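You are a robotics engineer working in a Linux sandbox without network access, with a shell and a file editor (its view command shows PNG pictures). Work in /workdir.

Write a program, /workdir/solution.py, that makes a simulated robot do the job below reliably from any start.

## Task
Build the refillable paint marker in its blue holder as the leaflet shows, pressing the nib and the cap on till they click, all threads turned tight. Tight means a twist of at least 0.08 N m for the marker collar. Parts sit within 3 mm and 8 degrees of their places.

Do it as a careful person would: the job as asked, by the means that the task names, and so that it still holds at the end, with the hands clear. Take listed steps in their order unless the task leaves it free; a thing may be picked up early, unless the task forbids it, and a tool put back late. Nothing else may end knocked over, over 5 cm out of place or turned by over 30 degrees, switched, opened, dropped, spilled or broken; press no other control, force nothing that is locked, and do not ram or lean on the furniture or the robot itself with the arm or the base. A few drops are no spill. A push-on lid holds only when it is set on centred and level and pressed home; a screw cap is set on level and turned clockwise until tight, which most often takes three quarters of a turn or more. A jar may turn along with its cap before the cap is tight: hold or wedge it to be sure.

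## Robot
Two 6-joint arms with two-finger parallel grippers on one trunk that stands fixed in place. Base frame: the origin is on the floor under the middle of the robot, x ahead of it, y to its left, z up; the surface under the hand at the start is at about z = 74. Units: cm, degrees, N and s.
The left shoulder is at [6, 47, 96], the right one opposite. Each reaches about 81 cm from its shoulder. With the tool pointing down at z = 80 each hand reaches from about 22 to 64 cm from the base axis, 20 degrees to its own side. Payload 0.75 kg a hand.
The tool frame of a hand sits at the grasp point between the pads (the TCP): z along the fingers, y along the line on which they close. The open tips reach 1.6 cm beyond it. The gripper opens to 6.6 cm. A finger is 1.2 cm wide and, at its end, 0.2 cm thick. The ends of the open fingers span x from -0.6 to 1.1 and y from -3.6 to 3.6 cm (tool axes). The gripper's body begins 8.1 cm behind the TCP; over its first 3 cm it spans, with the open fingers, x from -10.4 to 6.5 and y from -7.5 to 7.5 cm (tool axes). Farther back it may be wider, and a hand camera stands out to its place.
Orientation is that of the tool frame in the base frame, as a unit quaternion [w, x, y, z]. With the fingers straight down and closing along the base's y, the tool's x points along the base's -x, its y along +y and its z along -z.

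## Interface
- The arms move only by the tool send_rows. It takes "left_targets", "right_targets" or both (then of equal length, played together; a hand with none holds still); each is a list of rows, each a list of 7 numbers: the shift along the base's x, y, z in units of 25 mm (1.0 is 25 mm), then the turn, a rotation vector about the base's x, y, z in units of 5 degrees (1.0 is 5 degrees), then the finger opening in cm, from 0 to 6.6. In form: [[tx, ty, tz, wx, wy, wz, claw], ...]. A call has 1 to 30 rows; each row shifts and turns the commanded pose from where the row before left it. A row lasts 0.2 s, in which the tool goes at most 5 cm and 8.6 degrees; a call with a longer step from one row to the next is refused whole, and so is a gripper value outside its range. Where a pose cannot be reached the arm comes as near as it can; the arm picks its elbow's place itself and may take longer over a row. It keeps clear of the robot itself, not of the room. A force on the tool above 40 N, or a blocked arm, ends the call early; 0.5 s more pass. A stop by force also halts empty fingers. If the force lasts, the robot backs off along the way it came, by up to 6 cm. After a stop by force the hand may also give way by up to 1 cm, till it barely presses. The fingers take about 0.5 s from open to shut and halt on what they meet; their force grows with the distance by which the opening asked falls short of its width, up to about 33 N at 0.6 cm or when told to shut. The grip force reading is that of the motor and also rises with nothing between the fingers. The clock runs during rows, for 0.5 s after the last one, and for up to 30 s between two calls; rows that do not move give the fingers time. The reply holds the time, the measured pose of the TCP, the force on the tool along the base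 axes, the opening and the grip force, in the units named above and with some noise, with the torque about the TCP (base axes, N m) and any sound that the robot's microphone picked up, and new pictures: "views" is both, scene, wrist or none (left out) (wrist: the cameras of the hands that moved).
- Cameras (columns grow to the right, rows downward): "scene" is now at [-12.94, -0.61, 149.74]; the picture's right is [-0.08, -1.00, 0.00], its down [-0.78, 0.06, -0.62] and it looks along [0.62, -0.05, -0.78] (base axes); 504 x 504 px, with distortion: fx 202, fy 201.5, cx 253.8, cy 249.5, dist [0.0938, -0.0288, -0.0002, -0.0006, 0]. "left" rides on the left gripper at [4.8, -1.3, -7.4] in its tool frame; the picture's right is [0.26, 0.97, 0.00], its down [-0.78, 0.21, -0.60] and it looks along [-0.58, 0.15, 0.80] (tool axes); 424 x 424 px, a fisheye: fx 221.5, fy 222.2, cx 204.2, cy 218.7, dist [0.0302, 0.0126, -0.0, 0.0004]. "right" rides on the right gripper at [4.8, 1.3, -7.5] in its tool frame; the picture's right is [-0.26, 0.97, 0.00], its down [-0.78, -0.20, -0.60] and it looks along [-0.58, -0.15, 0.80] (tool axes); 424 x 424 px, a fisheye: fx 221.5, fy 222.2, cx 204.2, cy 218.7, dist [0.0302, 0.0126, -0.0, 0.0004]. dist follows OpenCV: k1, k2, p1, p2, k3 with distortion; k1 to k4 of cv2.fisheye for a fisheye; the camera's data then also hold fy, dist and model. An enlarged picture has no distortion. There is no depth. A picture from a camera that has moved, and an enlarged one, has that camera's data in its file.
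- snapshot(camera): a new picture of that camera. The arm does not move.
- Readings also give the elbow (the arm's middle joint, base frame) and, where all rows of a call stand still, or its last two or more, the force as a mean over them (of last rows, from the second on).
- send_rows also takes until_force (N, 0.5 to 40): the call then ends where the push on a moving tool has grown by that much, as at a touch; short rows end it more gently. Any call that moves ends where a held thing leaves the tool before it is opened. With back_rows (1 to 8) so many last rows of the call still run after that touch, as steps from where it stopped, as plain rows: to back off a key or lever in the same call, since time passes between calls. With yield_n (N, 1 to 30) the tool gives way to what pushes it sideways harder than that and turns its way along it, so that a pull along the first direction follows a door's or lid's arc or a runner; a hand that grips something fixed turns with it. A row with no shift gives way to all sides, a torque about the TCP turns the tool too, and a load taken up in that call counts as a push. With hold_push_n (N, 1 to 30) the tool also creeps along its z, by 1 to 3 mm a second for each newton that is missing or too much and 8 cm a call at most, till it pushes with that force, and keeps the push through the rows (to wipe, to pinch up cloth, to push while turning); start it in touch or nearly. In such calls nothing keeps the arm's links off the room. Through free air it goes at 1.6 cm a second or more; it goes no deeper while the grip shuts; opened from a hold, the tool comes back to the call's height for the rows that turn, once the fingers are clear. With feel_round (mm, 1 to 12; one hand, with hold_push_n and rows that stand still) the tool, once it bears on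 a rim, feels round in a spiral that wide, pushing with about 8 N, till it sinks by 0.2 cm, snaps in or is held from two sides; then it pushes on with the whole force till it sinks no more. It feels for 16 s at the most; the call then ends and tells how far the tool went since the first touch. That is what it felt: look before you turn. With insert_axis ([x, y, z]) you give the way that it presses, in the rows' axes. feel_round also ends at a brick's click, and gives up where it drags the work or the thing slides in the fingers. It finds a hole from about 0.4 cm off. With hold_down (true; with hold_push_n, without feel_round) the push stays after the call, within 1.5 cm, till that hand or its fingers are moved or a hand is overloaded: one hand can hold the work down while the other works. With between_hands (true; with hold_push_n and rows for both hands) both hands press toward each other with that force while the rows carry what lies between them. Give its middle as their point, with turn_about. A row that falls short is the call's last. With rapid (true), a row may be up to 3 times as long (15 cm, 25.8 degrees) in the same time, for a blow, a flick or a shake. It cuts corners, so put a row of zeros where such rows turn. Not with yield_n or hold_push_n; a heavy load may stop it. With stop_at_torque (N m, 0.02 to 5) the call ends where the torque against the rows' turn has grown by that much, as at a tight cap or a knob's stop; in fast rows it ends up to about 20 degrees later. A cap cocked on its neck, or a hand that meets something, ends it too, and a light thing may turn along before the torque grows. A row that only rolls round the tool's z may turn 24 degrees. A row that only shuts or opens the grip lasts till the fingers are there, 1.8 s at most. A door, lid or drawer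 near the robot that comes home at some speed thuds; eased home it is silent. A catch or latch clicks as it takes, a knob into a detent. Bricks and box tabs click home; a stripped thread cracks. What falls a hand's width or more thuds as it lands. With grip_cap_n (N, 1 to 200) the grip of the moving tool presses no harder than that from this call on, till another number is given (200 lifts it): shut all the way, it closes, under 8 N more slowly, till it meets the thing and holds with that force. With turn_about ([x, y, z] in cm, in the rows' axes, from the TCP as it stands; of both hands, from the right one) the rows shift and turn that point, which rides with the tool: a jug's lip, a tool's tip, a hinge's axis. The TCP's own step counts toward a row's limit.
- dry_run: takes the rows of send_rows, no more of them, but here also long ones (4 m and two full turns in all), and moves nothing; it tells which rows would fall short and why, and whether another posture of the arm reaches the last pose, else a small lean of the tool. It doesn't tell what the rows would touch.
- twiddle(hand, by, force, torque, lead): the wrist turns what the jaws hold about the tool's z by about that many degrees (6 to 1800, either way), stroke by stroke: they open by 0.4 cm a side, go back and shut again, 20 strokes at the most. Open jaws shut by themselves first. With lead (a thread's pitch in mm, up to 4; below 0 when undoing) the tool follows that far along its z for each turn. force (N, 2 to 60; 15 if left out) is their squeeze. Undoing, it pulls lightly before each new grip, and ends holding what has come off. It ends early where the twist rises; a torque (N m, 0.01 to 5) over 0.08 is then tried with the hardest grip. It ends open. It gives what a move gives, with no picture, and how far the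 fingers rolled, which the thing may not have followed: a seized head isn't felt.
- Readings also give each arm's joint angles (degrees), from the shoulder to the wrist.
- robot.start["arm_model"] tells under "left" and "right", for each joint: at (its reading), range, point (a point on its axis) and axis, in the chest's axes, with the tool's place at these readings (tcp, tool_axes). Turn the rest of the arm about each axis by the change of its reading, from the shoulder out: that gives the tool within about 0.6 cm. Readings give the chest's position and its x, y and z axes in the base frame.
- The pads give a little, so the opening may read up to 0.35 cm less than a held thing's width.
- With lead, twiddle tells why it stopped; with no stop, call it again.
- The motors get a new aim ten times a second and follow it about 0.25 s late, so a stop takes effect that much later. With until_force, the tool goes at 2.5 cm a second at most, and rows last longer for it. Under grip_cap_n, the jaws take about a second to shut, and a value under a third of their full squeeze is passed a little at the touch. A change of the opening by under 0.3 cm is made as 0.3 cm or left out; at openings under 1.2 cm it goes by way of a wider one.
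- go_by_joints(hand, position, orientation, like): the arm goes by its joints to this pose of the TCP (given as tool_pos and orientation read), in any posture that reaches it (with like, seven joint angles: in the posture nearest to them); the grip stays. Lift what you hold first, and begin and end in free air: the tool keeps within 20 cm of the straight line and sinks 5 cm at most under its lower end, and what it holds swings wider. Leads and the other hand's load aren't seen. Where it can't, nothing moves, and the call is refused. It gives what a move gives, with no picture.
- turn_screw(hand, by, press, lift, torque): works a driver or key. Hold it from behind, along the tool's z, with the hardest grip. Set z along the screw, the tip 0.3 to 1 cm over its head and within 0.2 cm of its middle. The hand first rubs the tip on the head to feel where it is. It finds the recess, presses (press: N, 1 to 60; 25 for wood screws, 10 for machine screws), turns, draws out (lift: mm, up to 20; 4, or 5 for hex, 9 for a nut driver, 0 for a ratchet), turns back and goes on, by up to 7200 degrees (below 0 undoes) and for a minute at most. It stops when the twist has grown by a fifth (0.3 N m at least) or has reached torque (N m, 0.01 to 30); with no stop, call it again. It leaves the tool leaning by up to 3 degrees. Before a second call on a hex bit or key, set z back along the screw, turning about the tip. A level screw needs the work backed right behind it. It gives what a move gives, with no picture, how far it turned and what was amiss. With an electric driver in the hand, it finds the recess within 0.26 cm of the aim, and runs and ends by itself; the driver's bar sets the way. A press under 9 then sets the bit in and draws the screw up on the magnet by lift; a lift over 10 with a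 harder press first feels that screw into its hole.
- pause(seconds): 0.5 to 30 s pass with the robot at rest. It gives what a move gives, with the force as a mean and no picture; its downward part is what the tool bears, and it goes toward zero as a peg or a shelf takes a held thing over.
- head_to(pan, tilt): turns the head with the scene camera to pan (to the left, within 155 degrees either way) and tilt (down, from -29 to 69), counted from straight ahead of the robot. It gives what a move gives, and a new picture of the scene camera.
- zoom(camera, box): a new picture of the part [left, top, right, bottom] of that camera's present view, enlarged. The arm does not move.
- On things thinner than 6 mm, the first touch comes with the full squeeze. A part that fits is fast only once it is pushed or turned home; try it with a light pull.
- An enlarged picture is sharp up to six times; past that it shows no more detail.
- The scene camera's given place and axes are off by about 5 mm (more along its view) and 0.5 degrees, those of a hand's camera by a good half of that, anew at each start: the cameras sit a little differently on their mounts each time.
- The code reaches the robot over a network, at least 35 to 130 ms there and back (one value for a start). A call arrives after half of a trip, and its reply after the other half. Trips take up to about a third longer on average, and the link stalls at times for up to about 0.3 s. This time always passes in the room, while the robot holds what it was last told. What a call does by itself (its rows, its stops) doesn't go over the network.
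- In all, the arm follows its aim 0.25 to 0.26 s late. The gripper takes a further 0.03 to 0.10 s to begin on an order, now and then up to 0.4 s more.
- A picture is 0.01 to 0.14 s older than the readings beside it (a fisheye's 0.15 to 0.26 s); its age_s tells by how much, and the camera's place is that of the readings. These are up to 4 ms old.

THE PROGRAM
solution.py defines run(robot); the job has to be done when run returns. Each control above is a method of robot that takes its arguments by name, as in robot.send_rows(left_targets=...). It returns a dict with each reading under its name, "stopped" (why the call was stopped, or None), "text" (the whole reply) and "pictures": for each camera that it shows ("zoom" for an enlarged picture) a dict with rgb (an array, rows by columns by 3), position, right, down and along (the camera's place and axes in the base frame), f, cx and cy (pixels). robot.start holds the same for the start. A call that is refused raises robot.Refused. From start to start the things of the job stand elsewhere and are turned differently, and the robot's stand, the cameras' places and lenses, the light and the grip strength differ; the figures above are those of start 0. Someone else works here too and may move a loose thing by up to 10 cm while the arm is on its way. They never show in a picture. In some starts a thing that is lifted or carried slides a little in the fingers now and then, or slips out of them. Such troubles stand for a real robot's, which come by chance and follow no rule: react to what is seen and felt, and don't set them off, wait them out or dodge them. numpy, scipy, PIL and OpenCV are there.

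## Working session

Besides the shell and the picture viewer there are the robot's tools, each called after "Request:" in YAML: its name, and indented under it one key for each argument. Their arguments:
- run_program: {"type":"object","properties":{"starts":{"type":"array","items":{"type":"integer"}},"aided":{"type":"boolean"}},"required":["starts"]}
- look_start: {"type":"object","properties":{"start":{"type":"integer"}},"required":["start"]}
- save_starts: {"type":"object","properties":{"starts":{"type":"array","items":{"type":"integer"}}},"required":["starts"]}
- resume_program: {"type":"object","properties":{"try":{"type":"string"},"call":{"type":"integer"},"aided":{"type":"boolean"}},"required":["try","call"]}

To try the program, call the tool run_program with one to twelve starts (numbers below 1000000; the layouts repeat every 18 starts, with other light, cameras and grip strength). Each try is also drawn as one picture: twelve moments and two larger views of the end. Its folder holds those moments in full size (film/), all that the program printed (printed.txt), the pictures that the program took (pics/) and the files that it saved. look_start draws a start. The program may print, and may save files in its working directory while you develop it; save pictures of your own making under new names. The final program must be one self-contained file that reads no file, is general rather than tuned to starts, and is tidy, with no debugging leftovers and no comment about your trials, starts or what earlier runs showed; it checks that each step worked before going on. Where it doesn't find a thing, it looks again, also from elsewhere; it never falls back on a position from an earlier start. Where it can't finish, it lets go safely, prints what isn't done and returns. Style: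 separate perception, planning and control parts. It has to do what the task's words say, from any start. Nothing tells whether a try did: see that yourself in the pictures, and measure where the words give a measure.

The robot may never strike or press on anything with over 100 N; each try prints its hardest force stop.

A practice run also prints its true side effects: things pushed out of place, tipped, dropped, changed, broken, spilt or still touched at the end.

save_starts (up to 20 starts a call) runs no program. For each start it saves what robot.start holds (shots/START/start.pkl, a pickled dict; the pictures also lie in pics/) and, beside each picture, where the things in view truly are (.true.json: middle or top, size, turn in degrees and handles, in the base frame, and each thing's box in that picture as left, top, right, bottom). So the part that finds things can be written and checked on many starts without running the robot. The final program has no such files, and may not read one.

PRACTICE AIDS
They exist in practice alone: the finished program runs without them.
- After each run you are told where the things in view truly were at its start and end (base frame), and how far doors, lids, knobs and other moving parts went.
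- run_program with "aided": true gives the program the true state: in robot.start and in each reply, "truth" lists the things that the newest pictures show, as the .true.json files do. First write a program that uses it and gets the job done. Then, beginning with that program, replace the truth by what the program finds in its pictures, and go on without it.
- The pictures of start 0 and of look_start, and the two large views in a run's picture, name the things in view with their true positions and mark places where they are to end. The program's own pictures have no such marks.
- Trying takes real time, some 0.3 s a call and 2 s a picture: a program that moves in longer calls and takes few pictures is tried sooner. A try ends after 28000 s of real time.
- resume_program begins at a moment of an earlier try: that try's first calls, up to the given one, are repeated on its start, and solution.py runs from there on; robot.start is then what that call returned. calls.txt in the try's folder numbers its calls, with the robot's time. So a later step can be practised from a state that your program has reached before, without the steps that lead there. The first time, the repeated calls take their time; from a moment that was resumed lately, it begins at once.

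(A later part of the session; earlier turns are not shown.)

```bash
cd /workdir && cat src/00_geometry* src/10_models* src/20_perception*
```

```text
"""Builds the refillable paint marker in its holder.

Parts of this file: geometry, models, perception, planning, control, the job.
Units are cm, degrees, N and s. A pose is a 4 x 4 matrix.
"""
from contextlib import suppress
from dataclasses import dataclass, field
from functools import cache

import cv2
import numpy as np
from scipy.optimize import least_squares
from scipy.spatial import ConvexHull
from scipy.spatial.transform import Rotation

# ======================================================================
# Geometry
# ======================================================================

UP = np.array([0.0, 0.0, 1.0])


def unit(v):
    v = np.asarray(v, float)
    return v / (np.linalg.norm(v, axis=-1, keepdims=True) + 1e-12)


def axis_rotation(angle, i, j):
    """The turn that takes axis i toward axis j; an array of angles gives an array of matrices."""
    angle = np.radians(angle)
    matrix = np.zeros(np.shape(angle) + (3, 3)) + np.eye(3)
    matrix[..., i, i] = matrix[..., j, j] = np.cos(angle)
    matrix[..., j, i], matrix[..., i, j] = np.sin(angle), -np.sin(angle)
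    return matrix


def rot_y(angle):
    return axis_rotation(angle, 2, 0)


def rot_z(angle):
    return axis_rotation(angle, 0, 1)


def from_rotvec(vector):
    return cv2.Rodrigues(np.radians(np.asarray(vector, float)))[0]


def to_rotvec(matrix):
    return np.degrees(Rotation.from_matrix(matrix).as_rotvec())


def pose_of(position=(0, 0, 0), rotation=np.eye(3)):
    pose = np.zeros(np.broadcast_shapes(np.shape(position)[:-1], np.shape(rotation)[:-2]) + (4, 4))
    pose[..., :3, :3], pose[..., :3, 3], pose[..., 3, 3] = rotation, position, 1
    return pose


def inverse(pose):
    return np.linalg.inv(pose)


def apply(pose, points):
    return np.asarray(points, float) @ pose[:3, :3].T + pose[:3, 3]


def shifted(pose, shift):
    return pose_of(pose[..., :3, 3] + shift, pose[..., :3, :3])


def turned(pose, rotation, about):
    return pose_of(about - rotation @ about, rotation) @ pose


def moved(pose, twist, about):
    """The pose turned about a point and shifted; the twist is the shift followed by the rotation vector."""
    return shifted(turned(pose, from_rotvec(twist[3:]), about), twist[:3])


def twist_between(start, end):
    return np.r_[end[:3, 3] - start[:3, 3], to_rotvec(end[:3, :3] @ start[:3, :3].T)]


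def raised(pose, height):
    """The pose moved along its own z."""
    return shifted(pose, pose[..., :3, 2] * height)


def angle_between(a, b):
    return float(np.degrees(np.arccos(np.clip(unit(a) @ unit(b), -1, 1))))


def aligning(a, b):
    """The smallest rotation that takes direction a to direction b."""
    return from_rotvec(unit(np.cross(a, b)) * angle_between(a, b))


def azimuth(v):
    return np.degrees(np.arctan2(v[..., 1], v[..., 0]))


def heading(angle):
    return rot_z(angle)[..., 0]


def wrapped(angle, period=360.0):
    return (angle + period / 2) % period - period / 2


def flat_distance(a, b):
    return float(np.hypot(a[0] - b[0], a[1] - b[1]))


def grid_points(*spans):
    return np.stack(np.meshgrid(*(np.linspace(*span) for span in spans)), axis=-1).reshape(-1, len(spans))


# ======================================================================
# Models: shapes of the things and of the robot
# ======================================================================

class Solid:
    """A round or six-sided solid about the z axis.

    Its profile runs from the foot outward, up and inward again. Each point of it is
    (radius, height, whether an edge shows there, colour of the face that follows)."""
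    CELL = 0.02
    FLATS = heading(np.array([30.0, 90.0, 150.0]))[:, :2]

    def __init__(self, profile, hexagon=False):
        self.hexagon = hexagon
        self.rz = np.array([p[:2] for p in profile], float)
        self.marked = [p[2] for p in profile]
        self.colours = [p[3] for p in profile]
        step = np.roll(self.rz, -1, axis=0) - self.rz
        self.lengths = np.linalg.norm(step, axis=1)
        self.normals = unit(np.c_[step[:, 1], -step[:, 0]])
        self.low, self.high = self.rz[:, 1].min(), self.rz[:, 1].max()
        self.radius = self.rz[:, 0].max() * (1.155 if hexagon else 1)
        cells = np.round((self.rz - [0, self.low]) / self.CELL).astype(np.int32) + [0, 2]
        grid = np.zeros(cells.max(axis=0)[::-1] + 4, np.uint8)
        cv2.fillPoly(grid, [cells], 1)
        self.grid = cv2.erode(grid, np.ones((3, 3), np.uint8)) > 0
        self.hull = np.concatenate([self.ring(r, z, np.arange(18) * np.pi / 9)[0] for r, z in self.rz])
        self.shell = np.concatenate([
            self.ring(r, z, np.linspace(0, 2 * np.pi, int(r * 45) + 2))[0]
            for start, run, length in zip(self.rz, step, self.lengths)
            for r, z in np.linspace(start, start + run, int(length * 7) + 2)])

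    def contains(self, points):
        flat = points[..., :2]
        r = np.abs(flat @ self.FLATS.T).max(axis=-1) if self.hexagon else np.hypot(flat[..., 0], flat[..., 1])
        column = np.minimum(r / self.CELL + 0.5, self.grid.shape[1] - 1).astype(int)
        row = np.clip((points[..., 2] - self.low) / self.CELL + 2.5, 0, self.grid.shape[0] - 1).astype(int)
        return self.grid[row, column]

    def hides(self, points, eye):
        rays = unit(eye - points)
        to_middle = np.array([0, 0, (self.low + self.high) / 2]) - points
        along = (to_middle * rays).sum(axis=1)
        chord = self.radius ** 2 + (self.high - self.low) ** 2 / 4 - (to_middle ** 2).sum(axis=1) + along ** 2
        half = np.sqrt(np.maximum(chord, 0))
        near = (chord > 0) & (along + half > 0)
        hidden = np.zeros(len(points), bool)
        if near.any():
            first, last = np.maximum(along - half, 0.05)[near], (along + half)[near]
            t = first[:, None] + (last - first)[:, None] * np.linspace(0, 1, 70) ** 1.3
            hidden[near] = self.contains(points[near, None] + t[..., None] * rays[near, None]).any(axis=1)
        return hidden

    def ring(self, r, z, angles):
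        """Points round the solid, with the outward and the running direction at each."""
        facing = np.floor(angles / (np.pi / 3)) * np.pi / 3 + np.pi / 6 if self.hexagon else angles
        out = np.stack([np.cos(facing), np.sin(facing), 0 * facing], axis=1)
        run = np.stack([-out[:, 1], out[:, 0], 0 * facing], axis=1)
        return out * r + run * (r * np.tan(angles - facing))[:, None] + UP * z, out, run

    def faces_eye(self, k, points, out, eye):
        return ((eye - points) * (out * self.normals[k, 0] + UP * self.normals[k, 1])).sum(axis=1) > 0

    def edges(self, eye, spacing):
        """Points and directions of the edges turned to the eye, and whether each lies on an outline."""
        found = []
        for k, (r, z) in enumerate(self.rz):
            if r > 0:
                count = 6 * max(2, int(r * 1.05 / spacing))
                points, out, run = self.ring(r, z, (np.arange(count) + 0.5) * 2 * np.pi / count)
                before, after = (self.faces_eye(j, points, out, eye) for j in (k - 1, k))
                keep = (before | after) if self.marked[k] else (before ^ after)
                found.append((points[keep], run[keep], (before ^ after)[keep]))
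            r2, z2 = self.rz[(k + 1) % len(self.rz)]
            count = int(self.lengths[k] / spacing + 0.5)
            if self.normals[k, 0] == 0 or r + r2 == 0 or count == 0:
                continue
            for angle, outline in self.seams(k, eye):
                ends = [self.ring(a, b, np.array([angle]))[0][0] for a, b in ((r, z), (r2, z2))]
                points = ends[0] + np.outer((np.arange(count) + 0.5) / count, ends[1] - ends[0])
                found.append((points, np.tile(unit(ends[1] - ends[0]), (count, 1)), np.full(count, outline)))
        return [np.concatenate(x) for x in zip(*found)]

    def skin(self, eye, spacing):
        """Points on the faces turned to the eye, and their colours."""
        points, colours = [], []
        for k, (start, end) in enumerate(zip(self.rz, np.roll(self.rz, -1, axis=0))):
            rows = max(1, int(self.lengths[k] / spacing + 0.5)) * (self.lengths[k] > 0.11)
            for row in range(rows):
                r, z = start + (end - start) * (row + 0.5) / rows
                count = int(2 * np.pi * r / spacing)
                ring, out, _ = self.ring(r, z, (np.arange(count) + row / 2) * 2 * np.pi / max(count, 1))
                square = (unit(eye - ring) * (out * self.normals[k, 0] + UP * self.normals[k, 1])).sum(axis=1) > 0.4
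                points.append(ring[square])
                colours += [self.colours[k]] * square.sum()
        return np.concatenate(points), np.array(colours)

    def seams(self, k, eye):
        """Angles round the axis at which face k shows a lengthwise edge."""
        (r, z), (nr, nz) = self.rz[k], self.normals[k]
        if self.hexagon:
            seen = self.faces_eye(k, *self.ring(r, z, (np.arange(6) + 0.5) * np.pi / 3)[:2], eye)
            return [(j * np.pi / 3, seen[j - 1] ^ seen[j]) for j in range(6) if seen[j - 1] or seen[j]]
        c = (nr * r - nz * (eye[2] - z)) / (nr * np.hypot(eye[0], eye[1]) + 1e-9)
        if nr < 0 or abs(c) >= 1:
            return []
        return [(np.arctan2(eye[1], eye[0]) + s * np.arccos(c), True) for s in (1, -1)]


class Block:
    """A convex body given by its corners."""

    def __init__(self, corners):
        self.corners = np.array(corners, float)
        hull = ConvexHull(self.corners)
        self.planes = hull.equations
        self.creases = [(np.intersect1d(hull.simplices[i], hull.simplices[j]), i, j)
                        for i, near in enumerate(hull.neighbors) for j in near
                        if i < j and self.planes[i, :3] @ self.planes[j, :3] < 0.99]
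        self.hull = np.concatenate([np.linspace(*self.corners[ends], 8) for ends, _, _ in self.creases])

    def hides(self, points, eye):
        depth = points @ self.planes[:, :3].T + self.planes[:, 3] + 0.01
        rate = (eye - points) @ self.planes[:, :3].T
        t = -depth / np.where(np.abs(rate) < 1e-9, 1e-9, rate)
        return np.where(rate < 0, t, 0).max(axis=1) < np.where(rate >= 0, t, 1).min(axis=1)

    def edges(self, eye, spacing):
        seen = self.planes[:, :3] @ eye + self.planes[:, 3] > 0
        found = []
        for ends, i, j in self.creases:
            a, b = self.corners[ends]
            count = int(np.clip(np.linalg.norm(b - a) / spacing, 1, 80))
            if seen[i] or seen[j]:
                found.append((a + np.outer((np.arange(count) + 0.5) / count, b - a),
                              np.tile(unit(b - a), (count, 1)), np.full(count, seen[i] ^ seen[j])))
        return [np.concatenate(x) for x in zip(*found)]


def box(xs, ys, zs):
    return Block([(x, y, z) for x in xs for y in ys for z in zs])


def lathe(colour, *profile, hexagon=False):
    """A solid from points (radius, height), each with, if need be, SMOOTH and another colour from there on."""
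    points = []
    for r, z, *more in profile:
        colour = next((m for m in more if m != SMOOTH), colour)
        points.append((r, z, SMOOTH not in more, colour))
    return Solid(points, hexagon)


SMOOTH = 'smooth'


def lying(direction):
    """The turn of a part that lies on its side with its top toward this direction."""
    return rot_z(direction) @ rot_y(90) @ rot_z(30)


@dataclass(eq=False)
class Part:
    """A part stands on its foot. In the marker, heights are those of that foot above the board: the part
    meets narrow openings at its mouths, comes to rest by its own weight at rest and is home at its seat.

    A grip is (height on the part, how far the fingertips reach past that point, how far it lies off the pads' middle).
    Between the fingers, a soft part keeps only a share of its width, one of its squashes."""
    name: str
    solids: list
    mouths: tuple = ()
    rest: float = 0.0
    seat: float = 0.0
    grips: tuple = ()
    width: float = 0.0
    squeeze: float = 200
    stands_well: bool = True
    squashes: tuple = (1.0,)

    def __post_init__(self):
        self.height = max(s.high for s in self.solids)
        self.radius = max(s.rz[:, 0].max() for s in self.solids)
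        self.hull = np.concatenate([s.hull for s in self.solids])

    def middle(self, pose):
        return apply(pose, UP * self.height / 2)

    def resting(self, rotation, place):
        """The pose in which the part, turned like this, rests on a floor with its middle over the place."""
        offset = -rotation[:, 2] * self.height / 2
        return pose_of(place + np.r_[offset[:2], -(self.hull @ rotation[2]).min()], rotation)


BARREL = Part('barrel', [
    lathe('black', (0, 0), (1.41, 0), (1.41, 2.38), (0, 2.38), hexagon=True),
    lathe('black', (0, 1), (1.395, 1), (1.395, 3.2, 'pink'), (1.395, 3.4, 'black'), (1.395, 7.38, 'pink'),
          (1.395, 7.8, 'black'), (1.395, 8.45), (1.047, 8.5, SMOOTH), (1.047, 9.9, SMOOTH), (0.9, 9.9),
          (0.9, 2, SMOOTH), (0, 2))],
    mouths=(3.82,), rest=1.59, seat=1.59, grips=((7.0, 0.8, 0), (7.0, 0.3, 0)), width=2.77)
BALL = Part('ball', [
    lathe('steel', *[(0.6 * np.sin(a) * (0.1 < a < 3.1), 0.6 - 0.6 * np.cos(a), SMOOTH) for a in np.linspace(0, np.pi, 17)])],
    rest=11.2, seat=2.0, grips=((0.6, 0.22, 0),), width=1.2, squeeze=10, stands_well=False)
VALVE = Part('valve', [
    lathe('white', (0, 0), (0.51, 0), (0.8, 0.61, SMOOTH), (0.8, 2.2, SMOOTH), (1.025, 2.2), (1.025, 2.9, SMOOTH),
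          (0.915, 3.0, SMOOTH), (0.3, 3.0, 'blue'), (0.3, 3.87, SMOOTH), (0.19, 4.0, SMOOTH), (0, 4.0))],
    mouths=(11.1,), rest=9.29, seat=9.29, grips=((2.6, 0.3, 0),), width=2.02, stands_well=False)
RING = Part('foam ring', [
    lathe('yellow', (0.45, 0), (0.757, 0), (0.757, 0.91), (0.45, 0.91), (0.37, 0.83, 'dark yellow'), (0.37, 0.08, 'yellow'))],
    mouths=(13.25,), rest=12.29, seat=12.29, grips=((0.55, 0.25, 0), (0.6, 0.2, 0.3), (0.6, 0.2, -0.3)),
    width=1.52, squeeze=3, squashes=(0.92, 0.88, 0.96, 1.0))
COLLAR = Part('collar', [
    lathe('grey', (1.1, 0), (1.42, 0), (1.42, 1.58), (1.255, 1.6, SMOOTH), (1.255, 3.19), (0.98, 3.19),
          (0.98, 4.5), (0.615, 4.5), (0.51, 4.4, 'dark grey'), (0.51, 3.0, SMOOTH), (1.1, 2.8, SMOOTH))],
    mouths=(12.3,), rest=11.05, seat=10.15, grips=((1.0, 0.55, 0), (1.0, 0.25, 0)), width=2.84)
NIB = Part('nib', [
    lathe('felt', (0, 0), (0.39, 0), (0.48, 0.1, SMOOTH), (0.48, 2.63, SMOOTH), (0.375, 3.07, SMOOTH),
          (0.15, 3.3, SMOOTH), (0, 3.3))],
    mouths=(14.55,), rest=13.44, seat=13.29, grips=((2.2, 0.4, 0), (2.2, 0.15, 0)), width=0.96, stands_well=False,
    squashes=(0.89, 0.94, 1.0))
CAP = Part('cap', [
    lathe('pink', (1.3, 0), (1.528, 0), (1.528, 5.42), (1.365, 5.6), (0, 5.6), (0, 5.3, 'dark pink'), (1.3, 5.3, SMOOTH))],
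    mouths=(13.35,), rest=11.85, seat=11.72, grips=((3.4, 0.8, 0), (3.4, 0.3, 0)), width=3.02)
PARTS = [BARREL, BALL, VALVE, RING, COLLAR, NIB, CAP]
THREAD_PITCH = 0.3

# The holder's frame has its origin on the board, x away from the robot and z up.
< truncated lines 343-436 >
...lder):
        self.shoulder = np.array(shoulder, float)
        self.sightings = []
        self.set_errors(np.zeros(len(self.ERROR_SPREAD)))

    def set_errors(self, errors):
        self.errors = errors
        self.base = moved(np.eye(4), np.r_[errors[6:11], 0], self.shoulder)
        self.flange = moved(np.eye(4), errors[13:], np.zeros(3))

    def nominal_pose(self, q):
        upper = rot_z(q[..., 0]) @ rot_y(q[..., 1])
        fore = upper @ rot_y(q[..., 2])
        tool = fore @ rot_z(q[..., 3]) @ rot_y(q[..., 4]) @ rot_z(q[..., 5])
        return pose_of(self.shoulder + upper @ self.UPPER_ARM + fore[..., 2] * self.FOREARM
                       + tool[..., 2] * self.HAND, tool)

    def nominal_joints(self, pose):
        """Joints with the elbow up and the wrist bent forward; a pose out of reach gives a straight elbow."""
        wrist = pose[..., :3, 3] - pose[..., :3, 2] * self.HAND - self.shoulder
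        out, up = np.hypot(wrist[..., 0], wrist[..., 1]), wrist[..., 2]
        upper, crank = np.linalg.norm(self.UPPER_ARM), np.arctan2(self.UPPER_ARM[0], self.UPPER_ARM[2])
        bend = np.arccos(np.clip((out ** 2 + up ** 2 - upper ** 2 - self.FOREARM ** 2)
                                 / (2 * upper * self.FOREARM), -1, 1))
        lean = np.arctan2(out, up) - np.arctan2(self.FOREARM * np.sin(bend), upper + self.FOREARM * np.cos(bend))
        waist, shoulder, elbow = azimuth(wrist), np.degrees(lean - crank), np.degrees(bend + crank)
        hand = rot_y(-shoulder - elbow) @ rot_z(-waist) @ pose[..., :3, :3]
        return np.stack([waist, shoulder, elbow, azimuth(hand[..., 2]),
                         np.degrees(np.arccos(np.clip(hand[..., 2, 2], -1, 1))),
                         np.degrees(np.arctan2(hand[..., 2, 1], -hand[..., 2, 0]))], axis=-1)

    def offsets(self, q):
        upper, fore = np.sin(np.radians(q[..., 1])), np.sin(np.radians(q[..., 1] + q[..., 2]))
        offsets = np.zeros(q.shape) + self.errors[:6]
        offsets[..., 1] += self.errors[11] * (upper + 0.6 * fore)
        offsets[..., 2] += self.errors[12] * fore
        return offsets

    def pose(self, q):
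        return self.base @ self.nominal_pose(q + self.offsets(q)) @ self.flange

    def joints(self, pose):
        true = self.nominal_joints(inverse(self.base) @ pose @ inverse(self.flange))
        return true - self.offsets(true - self.offsets(true))

    def learn(self, q, seen, doubt):
        """Takes in that the tool was seen at this pose while the joints read q."""
        self.sightings.append((q, seen, np.hypot(2 * doubt, np.repeat([0.08, 0.2], 3))))
        readings, poses, doubts = (np.array(x) for x in zip(*self.sightings))

        def misfit(errors):
            self.set_errors(errors)
            model = self.pose(readings)
            turn = to_rotvec(model[:, :3, :3] @ poses[:, :3, :3].transpose(0, 2, 1))
            miss = np.c_[(model - poses)[:, :3, 3], turn] / doubts
            return np.r_[miss.ravel() / (1 + (miss.ravel() / 3) ** 2) ** 0.25, errors / self.ERROR_SPREAD]

        self.set_errors(least_squares(misfit, self.errors, x_scale=self.ERROR_SPREAD, max_nfev=30).x)


# ======================================================================
# Perception: fitting shapes to pictures
# ======================================================================

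class View:
    """A picture with its camera."""

    def __init__(self, picture, pose=None):
        self.rgb = np.asarray(picture['rgb'])
        self.size = self.rgb.shape[0]
        self.focal = np.array([picture['f'], picture.get('fy', picture['f'])], float)
        self.centre = np.array([picture['cx'], picture['cy']], float) - 0.5
        self.model, self.dist = picture.get('model'), picture.get('dist')
        self.pose = self.given_pose(picture) if pose is None else pose
        smooth = cv2.GaussianBlur(self.rgb.astype(np.float32), (0, 0), 1.0)
        self.slopes = [cv2.Sobel(smooth, cv2.CV_32F, 1 - k, k, scale=0.125) for k in (0, 1)]

    @staticmethod
    def given_pose(picture):
        axes = np.array([picture['right'], picture['down'], picture['along']], float).T
        return pose_of(picture['position'], Rotation.from_matrix(axes).as_matrix())

    @property
    def eye(self):
        return self.pose[:3, 3]

    def project(self, points):
        local = (np.asarray(points, float) - self.eye) @ self.pose[:3, :3]
        off = np.hypot(local[..., 0], local[..., 1]) + 1e-12
        t = np.arctan2(off, local[..., 2])
        if self.model == 'fisheye':
            t = t * np.polyval(np.r_[self.dist[3::-1], 1], t * t)
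        else:
            t = np.tan(np.minimum(t, 1.5))
            if self.model:
                t = t * np.polyval(np.r_[self.dist[1::-1], 1], np.minimum(t * t, 2))
        return self.centre + self.focal * local[..., :2] * (t / off)[..., None]

    def rays(self, pixels):
        flat = (np.asarray(pixels, float) - self.centre) / self.focal
        t = off = np.linalg.norm(flat, axis=-1) + 1e-12
        for _ in range(8 if self.model else 0):
            t = off / np.polyval(np.r_[self.dist[3 if self.model == 'fisheye' else 1::-1], 1], t * t)
        t = t if self.model == 'fisheye' else np.arctan(t)
        return np.concatenate([flat * (np.sin(t) / off)[..., None], np.cos(t)[..., None]], axis=-1) @ self.pose[:3, :3].T

    def at_height(self, pixels, z):
        rays = self.rays(pixels)
        return self.eye + rays * (z - self.eye[2]) / np.minimum(rays[..., 2:], -1e-3)

    def scale(self, point):
        """Pixels to the centimetre at a point."""
        return self.focal[0] / np.linalg.norm(point - self.eye)

    def within(self, pixels, margin=3):
        inside = ((pixels > margin) & (pixels < self.size - 1 - margin)).all(axis=-1)
        if self.model == 'fisheye':
            inside &= np.linalg.norm((pixels - self.centre) / self.focal, axis=-1) < 1.08
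        return inside

    @staticmethod
    def sample(image, pixels):
        return cv2.remap(image, pixels.astype(np.float32), None, cv2.INTER_LINEAR, borderMode=cv2.BORDER_REPLICATE)

    def normals(self, points, directions):
        along = unit(self.project(points + 0.01 * directions) - self.project(points))
        return np.c_[along[:, 1], -along[:, 0]]

    def find_edges(self, pixels, normals, reach):
        """How far along each normal the likeliest edge lies, and its strength."""
        offsets = np.arange(-np.ceil(reach) - 1, np.ceil(reach) + 1.1, 0.5)
        at = pixels[:, None] + offsets[:, None] * normals[:, None]
        gx, gy = (self.sample(s, at) for s in self.slopes)
        nx, ny = normals[:, 0, None, None], normals[:, 1, None, None]
        across, along = np.linalg.norm(gx * nx + gy * ny, axis=2), np.linalg.norm(gy * nx - gx * ny, axis=2)
        peak = (across[:, 2:-2] >= across[:, 1:-3]) & (across[:, 2:-2] > across[:, 3:-1])
        strength = np.where(peak, np.maximum(across - 1.5 * along, 0)[:, 2:-2], 0)
        best = np.argmax(strength / (strength + 6) * np.exp(-(offsets[2:-2] / reach) ** 2), axis=1)
        rows = np.arange(len(best))
        a, b, c = (across[rows, best + k] for k in (0, 2, 4))
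        return offsets[best + 2] + np.clip((a - c) / (2 * (a - 2 * b + c) - 1e-6), -0.5, 0.5), strength[rows, best]

    def edge_map(self, angle, blur):
        """From 0 to 1, how clearly an edge with its normal at this angle lies near each pixel."""
        (gx, gy), (nx, ny) = self.slopes, heading(angle)[:2].astype(np.float32)
        strength = np.maximum(np.linalg.norm(gx * nx + gy * ny, axis=2) - 1.5 * np.linalg.norm(gy * nx - gx * ny, axis=2), 0)
        return cv2.GaussianBlur(cv2.dilate(strength / (strength + 3), np.ones((3, 3))), (0, 0), blur)


def unhidden(points, eye, body):
    keep = np.ones(len(points), bool)
    for solid, pose in body:
        back = inverse(pose)
        keep[keep] = ~solid.hides(apply(back, points[keep]), apply(back, eye))
    return keep


def visible_edges(body, view, hiders=(), gap=5.0):
    """Points on the edges of a body that the view shows, about gap pixels apart, and the edges' normals there."""
    found = []
    for solid, pose in body:
        points, runs, _ = solid.edges(apply(inverse(pose), view.eye), gap / view.scale(pose[:3, 3]))
        found.append((apply(pose, points), runs @ pose[:3, :3].T))
    points, runs = (np.concatenate(x) for x in zip(*found))
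    keep = view.within(view.project(points))
    keep[keep] = unhidden(points[keep], view.eye, list(body) + list(hiders))
    return points[keep], view.normals(points[keep], runs[keep])


@dataclass
class Fit:
    pose: np.ndarray
    match: float
    doubt: np.ndarray = field(default_factory=lambda: np.zeros(6))


def best_fit(fits):
    return max(fits, key=lambda fit: fit.match)


def freedom(shift, turn, axes=np.eye(3)):
    """How far a pose may be off along and about the given axes, as a matrix from unit errors to a twist."""
    return np.kron(np.eye(2), axes) * np.r_[np.ones(3) * shift, np.ones(3) * turn]


def fit_pose(body, pose, views, spread, about, hiders=(), reaches=(9, 6, 4, 3, 2, 2), start=None):
    """Moves a body, within the spread round the pose, till its edges lie on those in the views."""
    errors = np.zeros(6) if start is None else np.linalg.lstsq(spread, twist_between(
        pose_of(about, pose[:3, :3]), start @ inverse(pose) @ pose_of(about, pose[:3, :3])), rcond=None)[0]
    for reach in reaches:
        twist = spread @ errors
        here, rows = carried(body, moved(pose, twist, about)), []
        for view in views:
            points, normals = visible_edges(here, view, hiders)
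            if len(points):
                pixels = view.project(points)
                pull = np.stack([((view.project(points + 1e-3 * e) - pixels) * normals).sum(axis=1) * 1e3
                                 for e in np.eye(3)], axis=1)
                swing = np.radians(np.cross(points - about - twist[:3], pull))
                rows.append((np.c_[pull, swing] @ spread, *view.find_edges(pixels, normals, reach)))
        if sum(len(row[1]) for row in rows) < 12:
            return Fit(pose, 0.0)
        slopes, offsets, strengths = (np.concatenate(x) for x in zip(*rows))
        step = np.zeros(6)
        for width in (0.6, 0.6, 0.3, 0.3, 0.3):
            miss = offsets - slopes @ step
            weights = strengths / (strengths + 3) / (1 + (miss / (reach * width)) ** 2) ** 2 * min(1, 150 / len(miss))
            information = slopes.T @ (slopes * weights[:, None]) + np.eye(6)
            step = np.linalg.solve(information, slopes.T @ (weights * offsets) - errors)
        errors = errors + step
    return Fit(moved(pose, spread @ errors, about), float(np.mean((np.abs(miss) < 1) & (strengths > 1.3))),
               np.sqrt(np.diag(spread @ np.linalg.inv(information) @ spread.T)))


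def slide_to_edges(body, pose, view, about, reach, scales=(1.0,), hiders=()):
    """A rough pose: the body slid across the view, by up to reach cm, to where its edges suit best."""
    points, normals = visible_edges(carried(body, pose), view, hiders)
    pixels, middle = view.project(points), view.project(about)
    bins = np.round(azimuth(normals) / 22.5).astype(int) % 8
    span = int(np.clip(reach * view.scale(about) / 2, 1, 100))
    pad = span + 100
    maps = [np.pad(view.edge_map(22.5 * b, 1.5)[::2, ::2], pad) for b in range(8)]
    best = (-1.0, 1.0, np.zeros(2))
    for scale in scales:
        cells = np.clip(np.round((middle + (pixels - middle) * scale) / 2).astype(int), -99, view.size // 2 + 99) + pad
        score = np.zeros((2 * span + 1,) * 2, np.float32)
        for (x, y), b in zip(cells, bins):
            score += maps[b][y - span:y + span + 1, x - span:x + span + 1]
        if score.max() > best[0]:
            best = (score.max(), scale, 2 * (np.array(np.unravel_index(score.argmax(), score.shape))[::-1] - span))
    found = view.eye + view.rays(middle + best[2]) * np.linalg.norm(about - view.eye) / best[1]
    return shifted(pose, found - about)


def swing_to_edges(body, pose, view, hiders=(), reach=8):
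    """Rough poses, the best first: the body swung round the camera to where its edges suit."""
    points, normals = visible_edges(carried(body, pose), view, hiders, gap=10)
    bins = np.round(azimuth(normals) / 22.5).astype(int) % 8
    maps = np.array([view.edge_map(22.5 * b, 2.5) for b in range(8)])
    steps = np.arange(-reach, reach + 0.1)
    turns = np.stack(np.meshgrid(steps, steps, steps[::2]), axis=-1).reshape(-1, 3) @ view.pose[:3, :3].T
    rotations = Rotation.from_rotvec(np.radians(turns)).as_matrix()
    pixels = view.project(view.eye + (points - view.eye) @ rotations.transpose(0, 2, 1))
    cells = np.clip(np.round(pixels).astype(int), 0, view.size - 1)
    score = (maps[bins, cells[..., 1], cells[..., 0]] * view.within(pixels)).sum(axis=1)
    chosen = []
    for k in np.argsort(-score)[:200]:
        if all(np.linalg.norm(turns[k] - turns[j]) > 2.5 for j in chosen):
            chosen.append(k)
    return [turned(pose, rotations[k], view.eye) for k in chosen[:5]]


def finger_hiders(tool, opening):
    return placed([finger(side, opening, back=-6.5, margin=0.04) for side in (-1, 1)], tool)


def fit_mount(shots, mount):
    """The camera's pose in the frame of the fingers, from pictures of them, each with its opening."""
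    spread, errors = np.array([0.3, 0.3, 0.3, 0.25, 0.25, 0.25]), np.zeros(6)
    for reach in (16, 14, 12, 9, 7, 5, 4, 3, 2, 2):
        information, pull = np.diag(1 / spread ** 2), -errors / spread ** 2
        for picture, opening in shots:
            view = View(picture, moved(mount, errors, mount[:3, 3]))
            lines = [(c[i], c[j], np.linspace(0.05, last, count))
                     for c in (finger(side, opening).corners for side in (-1, 1))
                     for i, j, last, count in ((0, 2, 0.95, 8), (2, 3, 0.8, 2), (3, 7, 0.75, 25), (0, 4, 0.95, 25))]
            points = np.concatenate([a + np.outer(t, b - a) for a, b, t in lines])
            normals = view.normals(points, np.concatenate([np.tile(unit(b - a), (len(t), 1)) for a, b, t in lines]))
            pixels = view.project(points)
            offsets, strengths = view.find_edges(pixels, normals, reach)
            slopes = np.stack([((pixels - view.project(apply(moved(np.eye(4), 1e-3 * e, view.eye), points)))
                                * normals).sum(axis=1) * 1e3 for e in np.eye(6)], axis=1)
            beside = pixels[:, None] + normals[:, None] * (offsets[:, None] + [-2.5, 2.5])[..., None]
            dark = view.sample(view.rgb, beside).max(axis=2).min(axis=1) < 70
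            weights = strengths / (strengths + 10) / (1 + (offsets / reach / 0.7) ** 2) ** 2 * view.within(pixels) * dark
            information += slopes.T @ (slopes * weights[:, None])
            pull += slopes.T @ (weights * offsets)
        errors = errors + np.linalg.solve(information, pull)
    return moved(mount, errors, mount[:3, 3])
```

```bash
cd /workdir && sed -n 212,325p src/10_models.py
```

```text
COLLAR = Part('collar', [
    lathe('grey', (1.1, 0), (1.42, 0), (1.42, 1.58), (1.255, 1.6, SMOOTH), (1.255, 3.19), (0.98, 3.19),
          (0.98, 4.5), (0.615, 4.5), (0.51, 4.4, 'dark grey'), (0.51, 3.0, SMOOTH), (1.1, 2.8, SMOOTH))],
    mouths=(12.3,), rest=11.05, seat=10.15, grips=((1.0, 0.55, 0), (1.0, 0.25, 0)), width=2.84)
NIB = Part('nib', [
    lathe('felt', (0, 0), (0.39, 0), (0.48, 0.1, SMOOTH), (0.48, 2.63, SMOOTH), (0.375, 3.07, SMOOTH),
          (0.15, 3.3, SMOOTH), (0, 3.3))],
    mouths=(14.55,), rest=13.44, seat=13.29, grips=((2.2, 0.4, 0), (2.2, 0.15, 0)), width=0.96, stands_well=False,
    squashes=(0.89, 0.94, 1.0))
CAP = Part('cap', [
    lathe('pink', (1.3, 0), (1.528, 0), (1.528, 5.42), (1.365, 5.6), (0, 5.6), (0, 5.3, 'dark pink'), (1.3, 5.3, SMOOTH))],
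    mouths=(13.35,), rest=11.85, seat=11.72, grips=((3.4, 0.8, 0), (3.4, 0.3, 0)), width=3.02)
PARTS = [BARREL, BALL, VALVE, RING, COLLAR, NIB, CAP]
THREAD_PITCH = 0.3

# The holder's frame has its origin on the board, x away from the robot and z up.
HOLDER = [lathe('navy', (0, 0), (5.21, 0), (5.21, 1.38, SMOOTH), (5.05, 1.6, SMOOTH), (0, 1.6)),
          lathe('navy', (0, 1), (1.83, 1, SMOOTH), (1.83, 1.61), (1.83, 3.82), (1.46, 3.82), (1.46, 1.2, SMOOTH),
                (0, 1.2), hexagon=True)]
BOARD_X, BOARD_Y, BOARD_THICKNESS = (-18.0, 8.0), (-22.5, 22.5), 1.2
BOARD = box(BOARD_X, BOARD_Y, (-BOARD_THICKNESS, 0))
PEDESTAL_PLACE, PEDESTAL_SEAT = (-12.0, 14.0), 1.0
STANDS = [(lathe('wood', (hole, 0), (radius, 0), (radius, height), (hole, height)), pose_of([x, y, 0]))
          for x, y, hole, radius, height in ((-5, 19, 0.85, 1.65, 2.4), (-5, -19, 0.5, 1.3, 1.6),
                                             (*PEDESTAL_PLACE, 0.45, 0.8, 1.2))]

# The leaflet's frame has its origin in the middle of its lower edge, y along that edge and z up the sheet.
LEAFLET_WIDTH, LEAFLET_LENGTH, LEAFLET_LEAN = 42.0, 29.7, 28.0
LEAFLET = box((-0.6, 3.0), (-LEAFLET_WIDTH / 2 - 1.2, LEAFLET_WIDTH / 2 + 1.2), (-0.3, LEAFLET_LENGTH + 1))

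PLATE_EDGE, PLATE_TOP = 19.5, 84.0


def placed(solids, pose=np.eye(4)):
    """A body is a list of solids, each with its pose."""
    return [(solid, pose) for solid in solids]


def carried(body, pose):
    return [(solid, pose @ own) for solid, own in body]


@dataclass
class Scene:
    """What is known of the things on the table. Loose parts have poses, fitted ones heights in the marker."""
    board: np.ndarray
    holder: np.ndarray
    leaflet: np.ndarray = None
    loose: dict = field(default_factory=dict)
    fitted: dict = field(default_factory=dict)

    @property
    def table(self):
        return self.board[2, 3] - BOARD_THICKNESS

    def on_board(self, points):
        x, y, _ = np.moveaxis(apply(inverse(self.board), points), -1, 0)
        return (x > BOARD_X[0]) & (x < BOARD_X[1]) & (y > BOARD_Y[0]) & (y < BOARD_Y[1])

    def floor(self, points):
        """The height at which a thing rests at these points."""
        def near(pose, radius):
            return np.linalg.norm((points - pose[:3, 3])[..., :2], axis=-1) < radius

        return (self.table + BOARD_THICKNESS * self.on_board(points) + HOLDER[0].high * near(self.holder, HOLDER[0].radius)
                + PEDESTAL_SEAT * near(self.board @ STANDS[-1][1], STANDS[-1][0].radius))

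    def marker(self, but=None):
        """The holder with what has been built in it, in the holder's frame."""
        return placed(HOLDER) + [pair for part, height in self.fitted.items() if part not in (but, BALL)
                                 for pair in placed(part.solids, pose_of(UP * height))]

    def fixtures(self):
        """The body of the board with its stands and of the marker."""
        return carried(placed([BOARD]) + STANDS, self.board) + carried(self.marker(), self.holder)

    def surroundings(self, but=None):
        """Everything that may hide a part."""
        return self.fixtures() + self.loose_bodies(but) + placed([] if self.leaflet is None else [LEAFLET], self.leaflet)

    def loose_bodies(self, but=None):
        return [pair for part, pose in self.loose.items() if part is not but for pair in placed(part.solids, pose)]

    @property
    def top(self):
        """The height of the marker above the board."""
        return max(solid.high + pose[2, 3] for solid, pose in self.marker())


FINGERTIP, PAD_X = 1.56, 0.35


def finger(side, opening, back=-3.5, margin=0.0):
    """One finger in the tool frame, from its tip to the given z."""
    tip = [(PAD_X + s * (0.494 + margin), y, FINGERTIP + margin) for s in (-1, 1) for y in (-margin, 0.188 + margin)]
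    root = [(PAD_X + s * (w + margin), y, -3.5) for s in (-1, 1)
            for w, y in ((2.305, 0.504 - margin), (1.514, 2.364 + margin))]
    tip, root = np.array(tip), np.array(root)
    root = tip + (root - tip) * (FINGERTIP - back) / (FINGERTIP + 3.5)
    return Block((np.r_[tip, root] + [0, opening / 2, 0]) * [1, side, 1])


class Linkage:
    """The links of one arm, and how its joint readings map to the true pose of the tool.

    Joints are taken in the order waist, shoulder, elbow, forearm roll, wrist pitch, tool roll."""
    UPPER_ARM, FOREARM, HAND = np.array([5.955, 0, 30.0]), 30.0, 19.97
    ERROR_SPREAD = np.r_[[3.0] * 6, [1.0] * 3, [0.3] * 2, [1.0] * 2, [0.08] * 3, [0.3] * 3]

    def __init__(self, shoulder):
        self.shoulder = np.array(shoulder, float)
        self.sightings = []
        self.set_errors(np.zeros(len(self.ERROR_SPREAD)))
```

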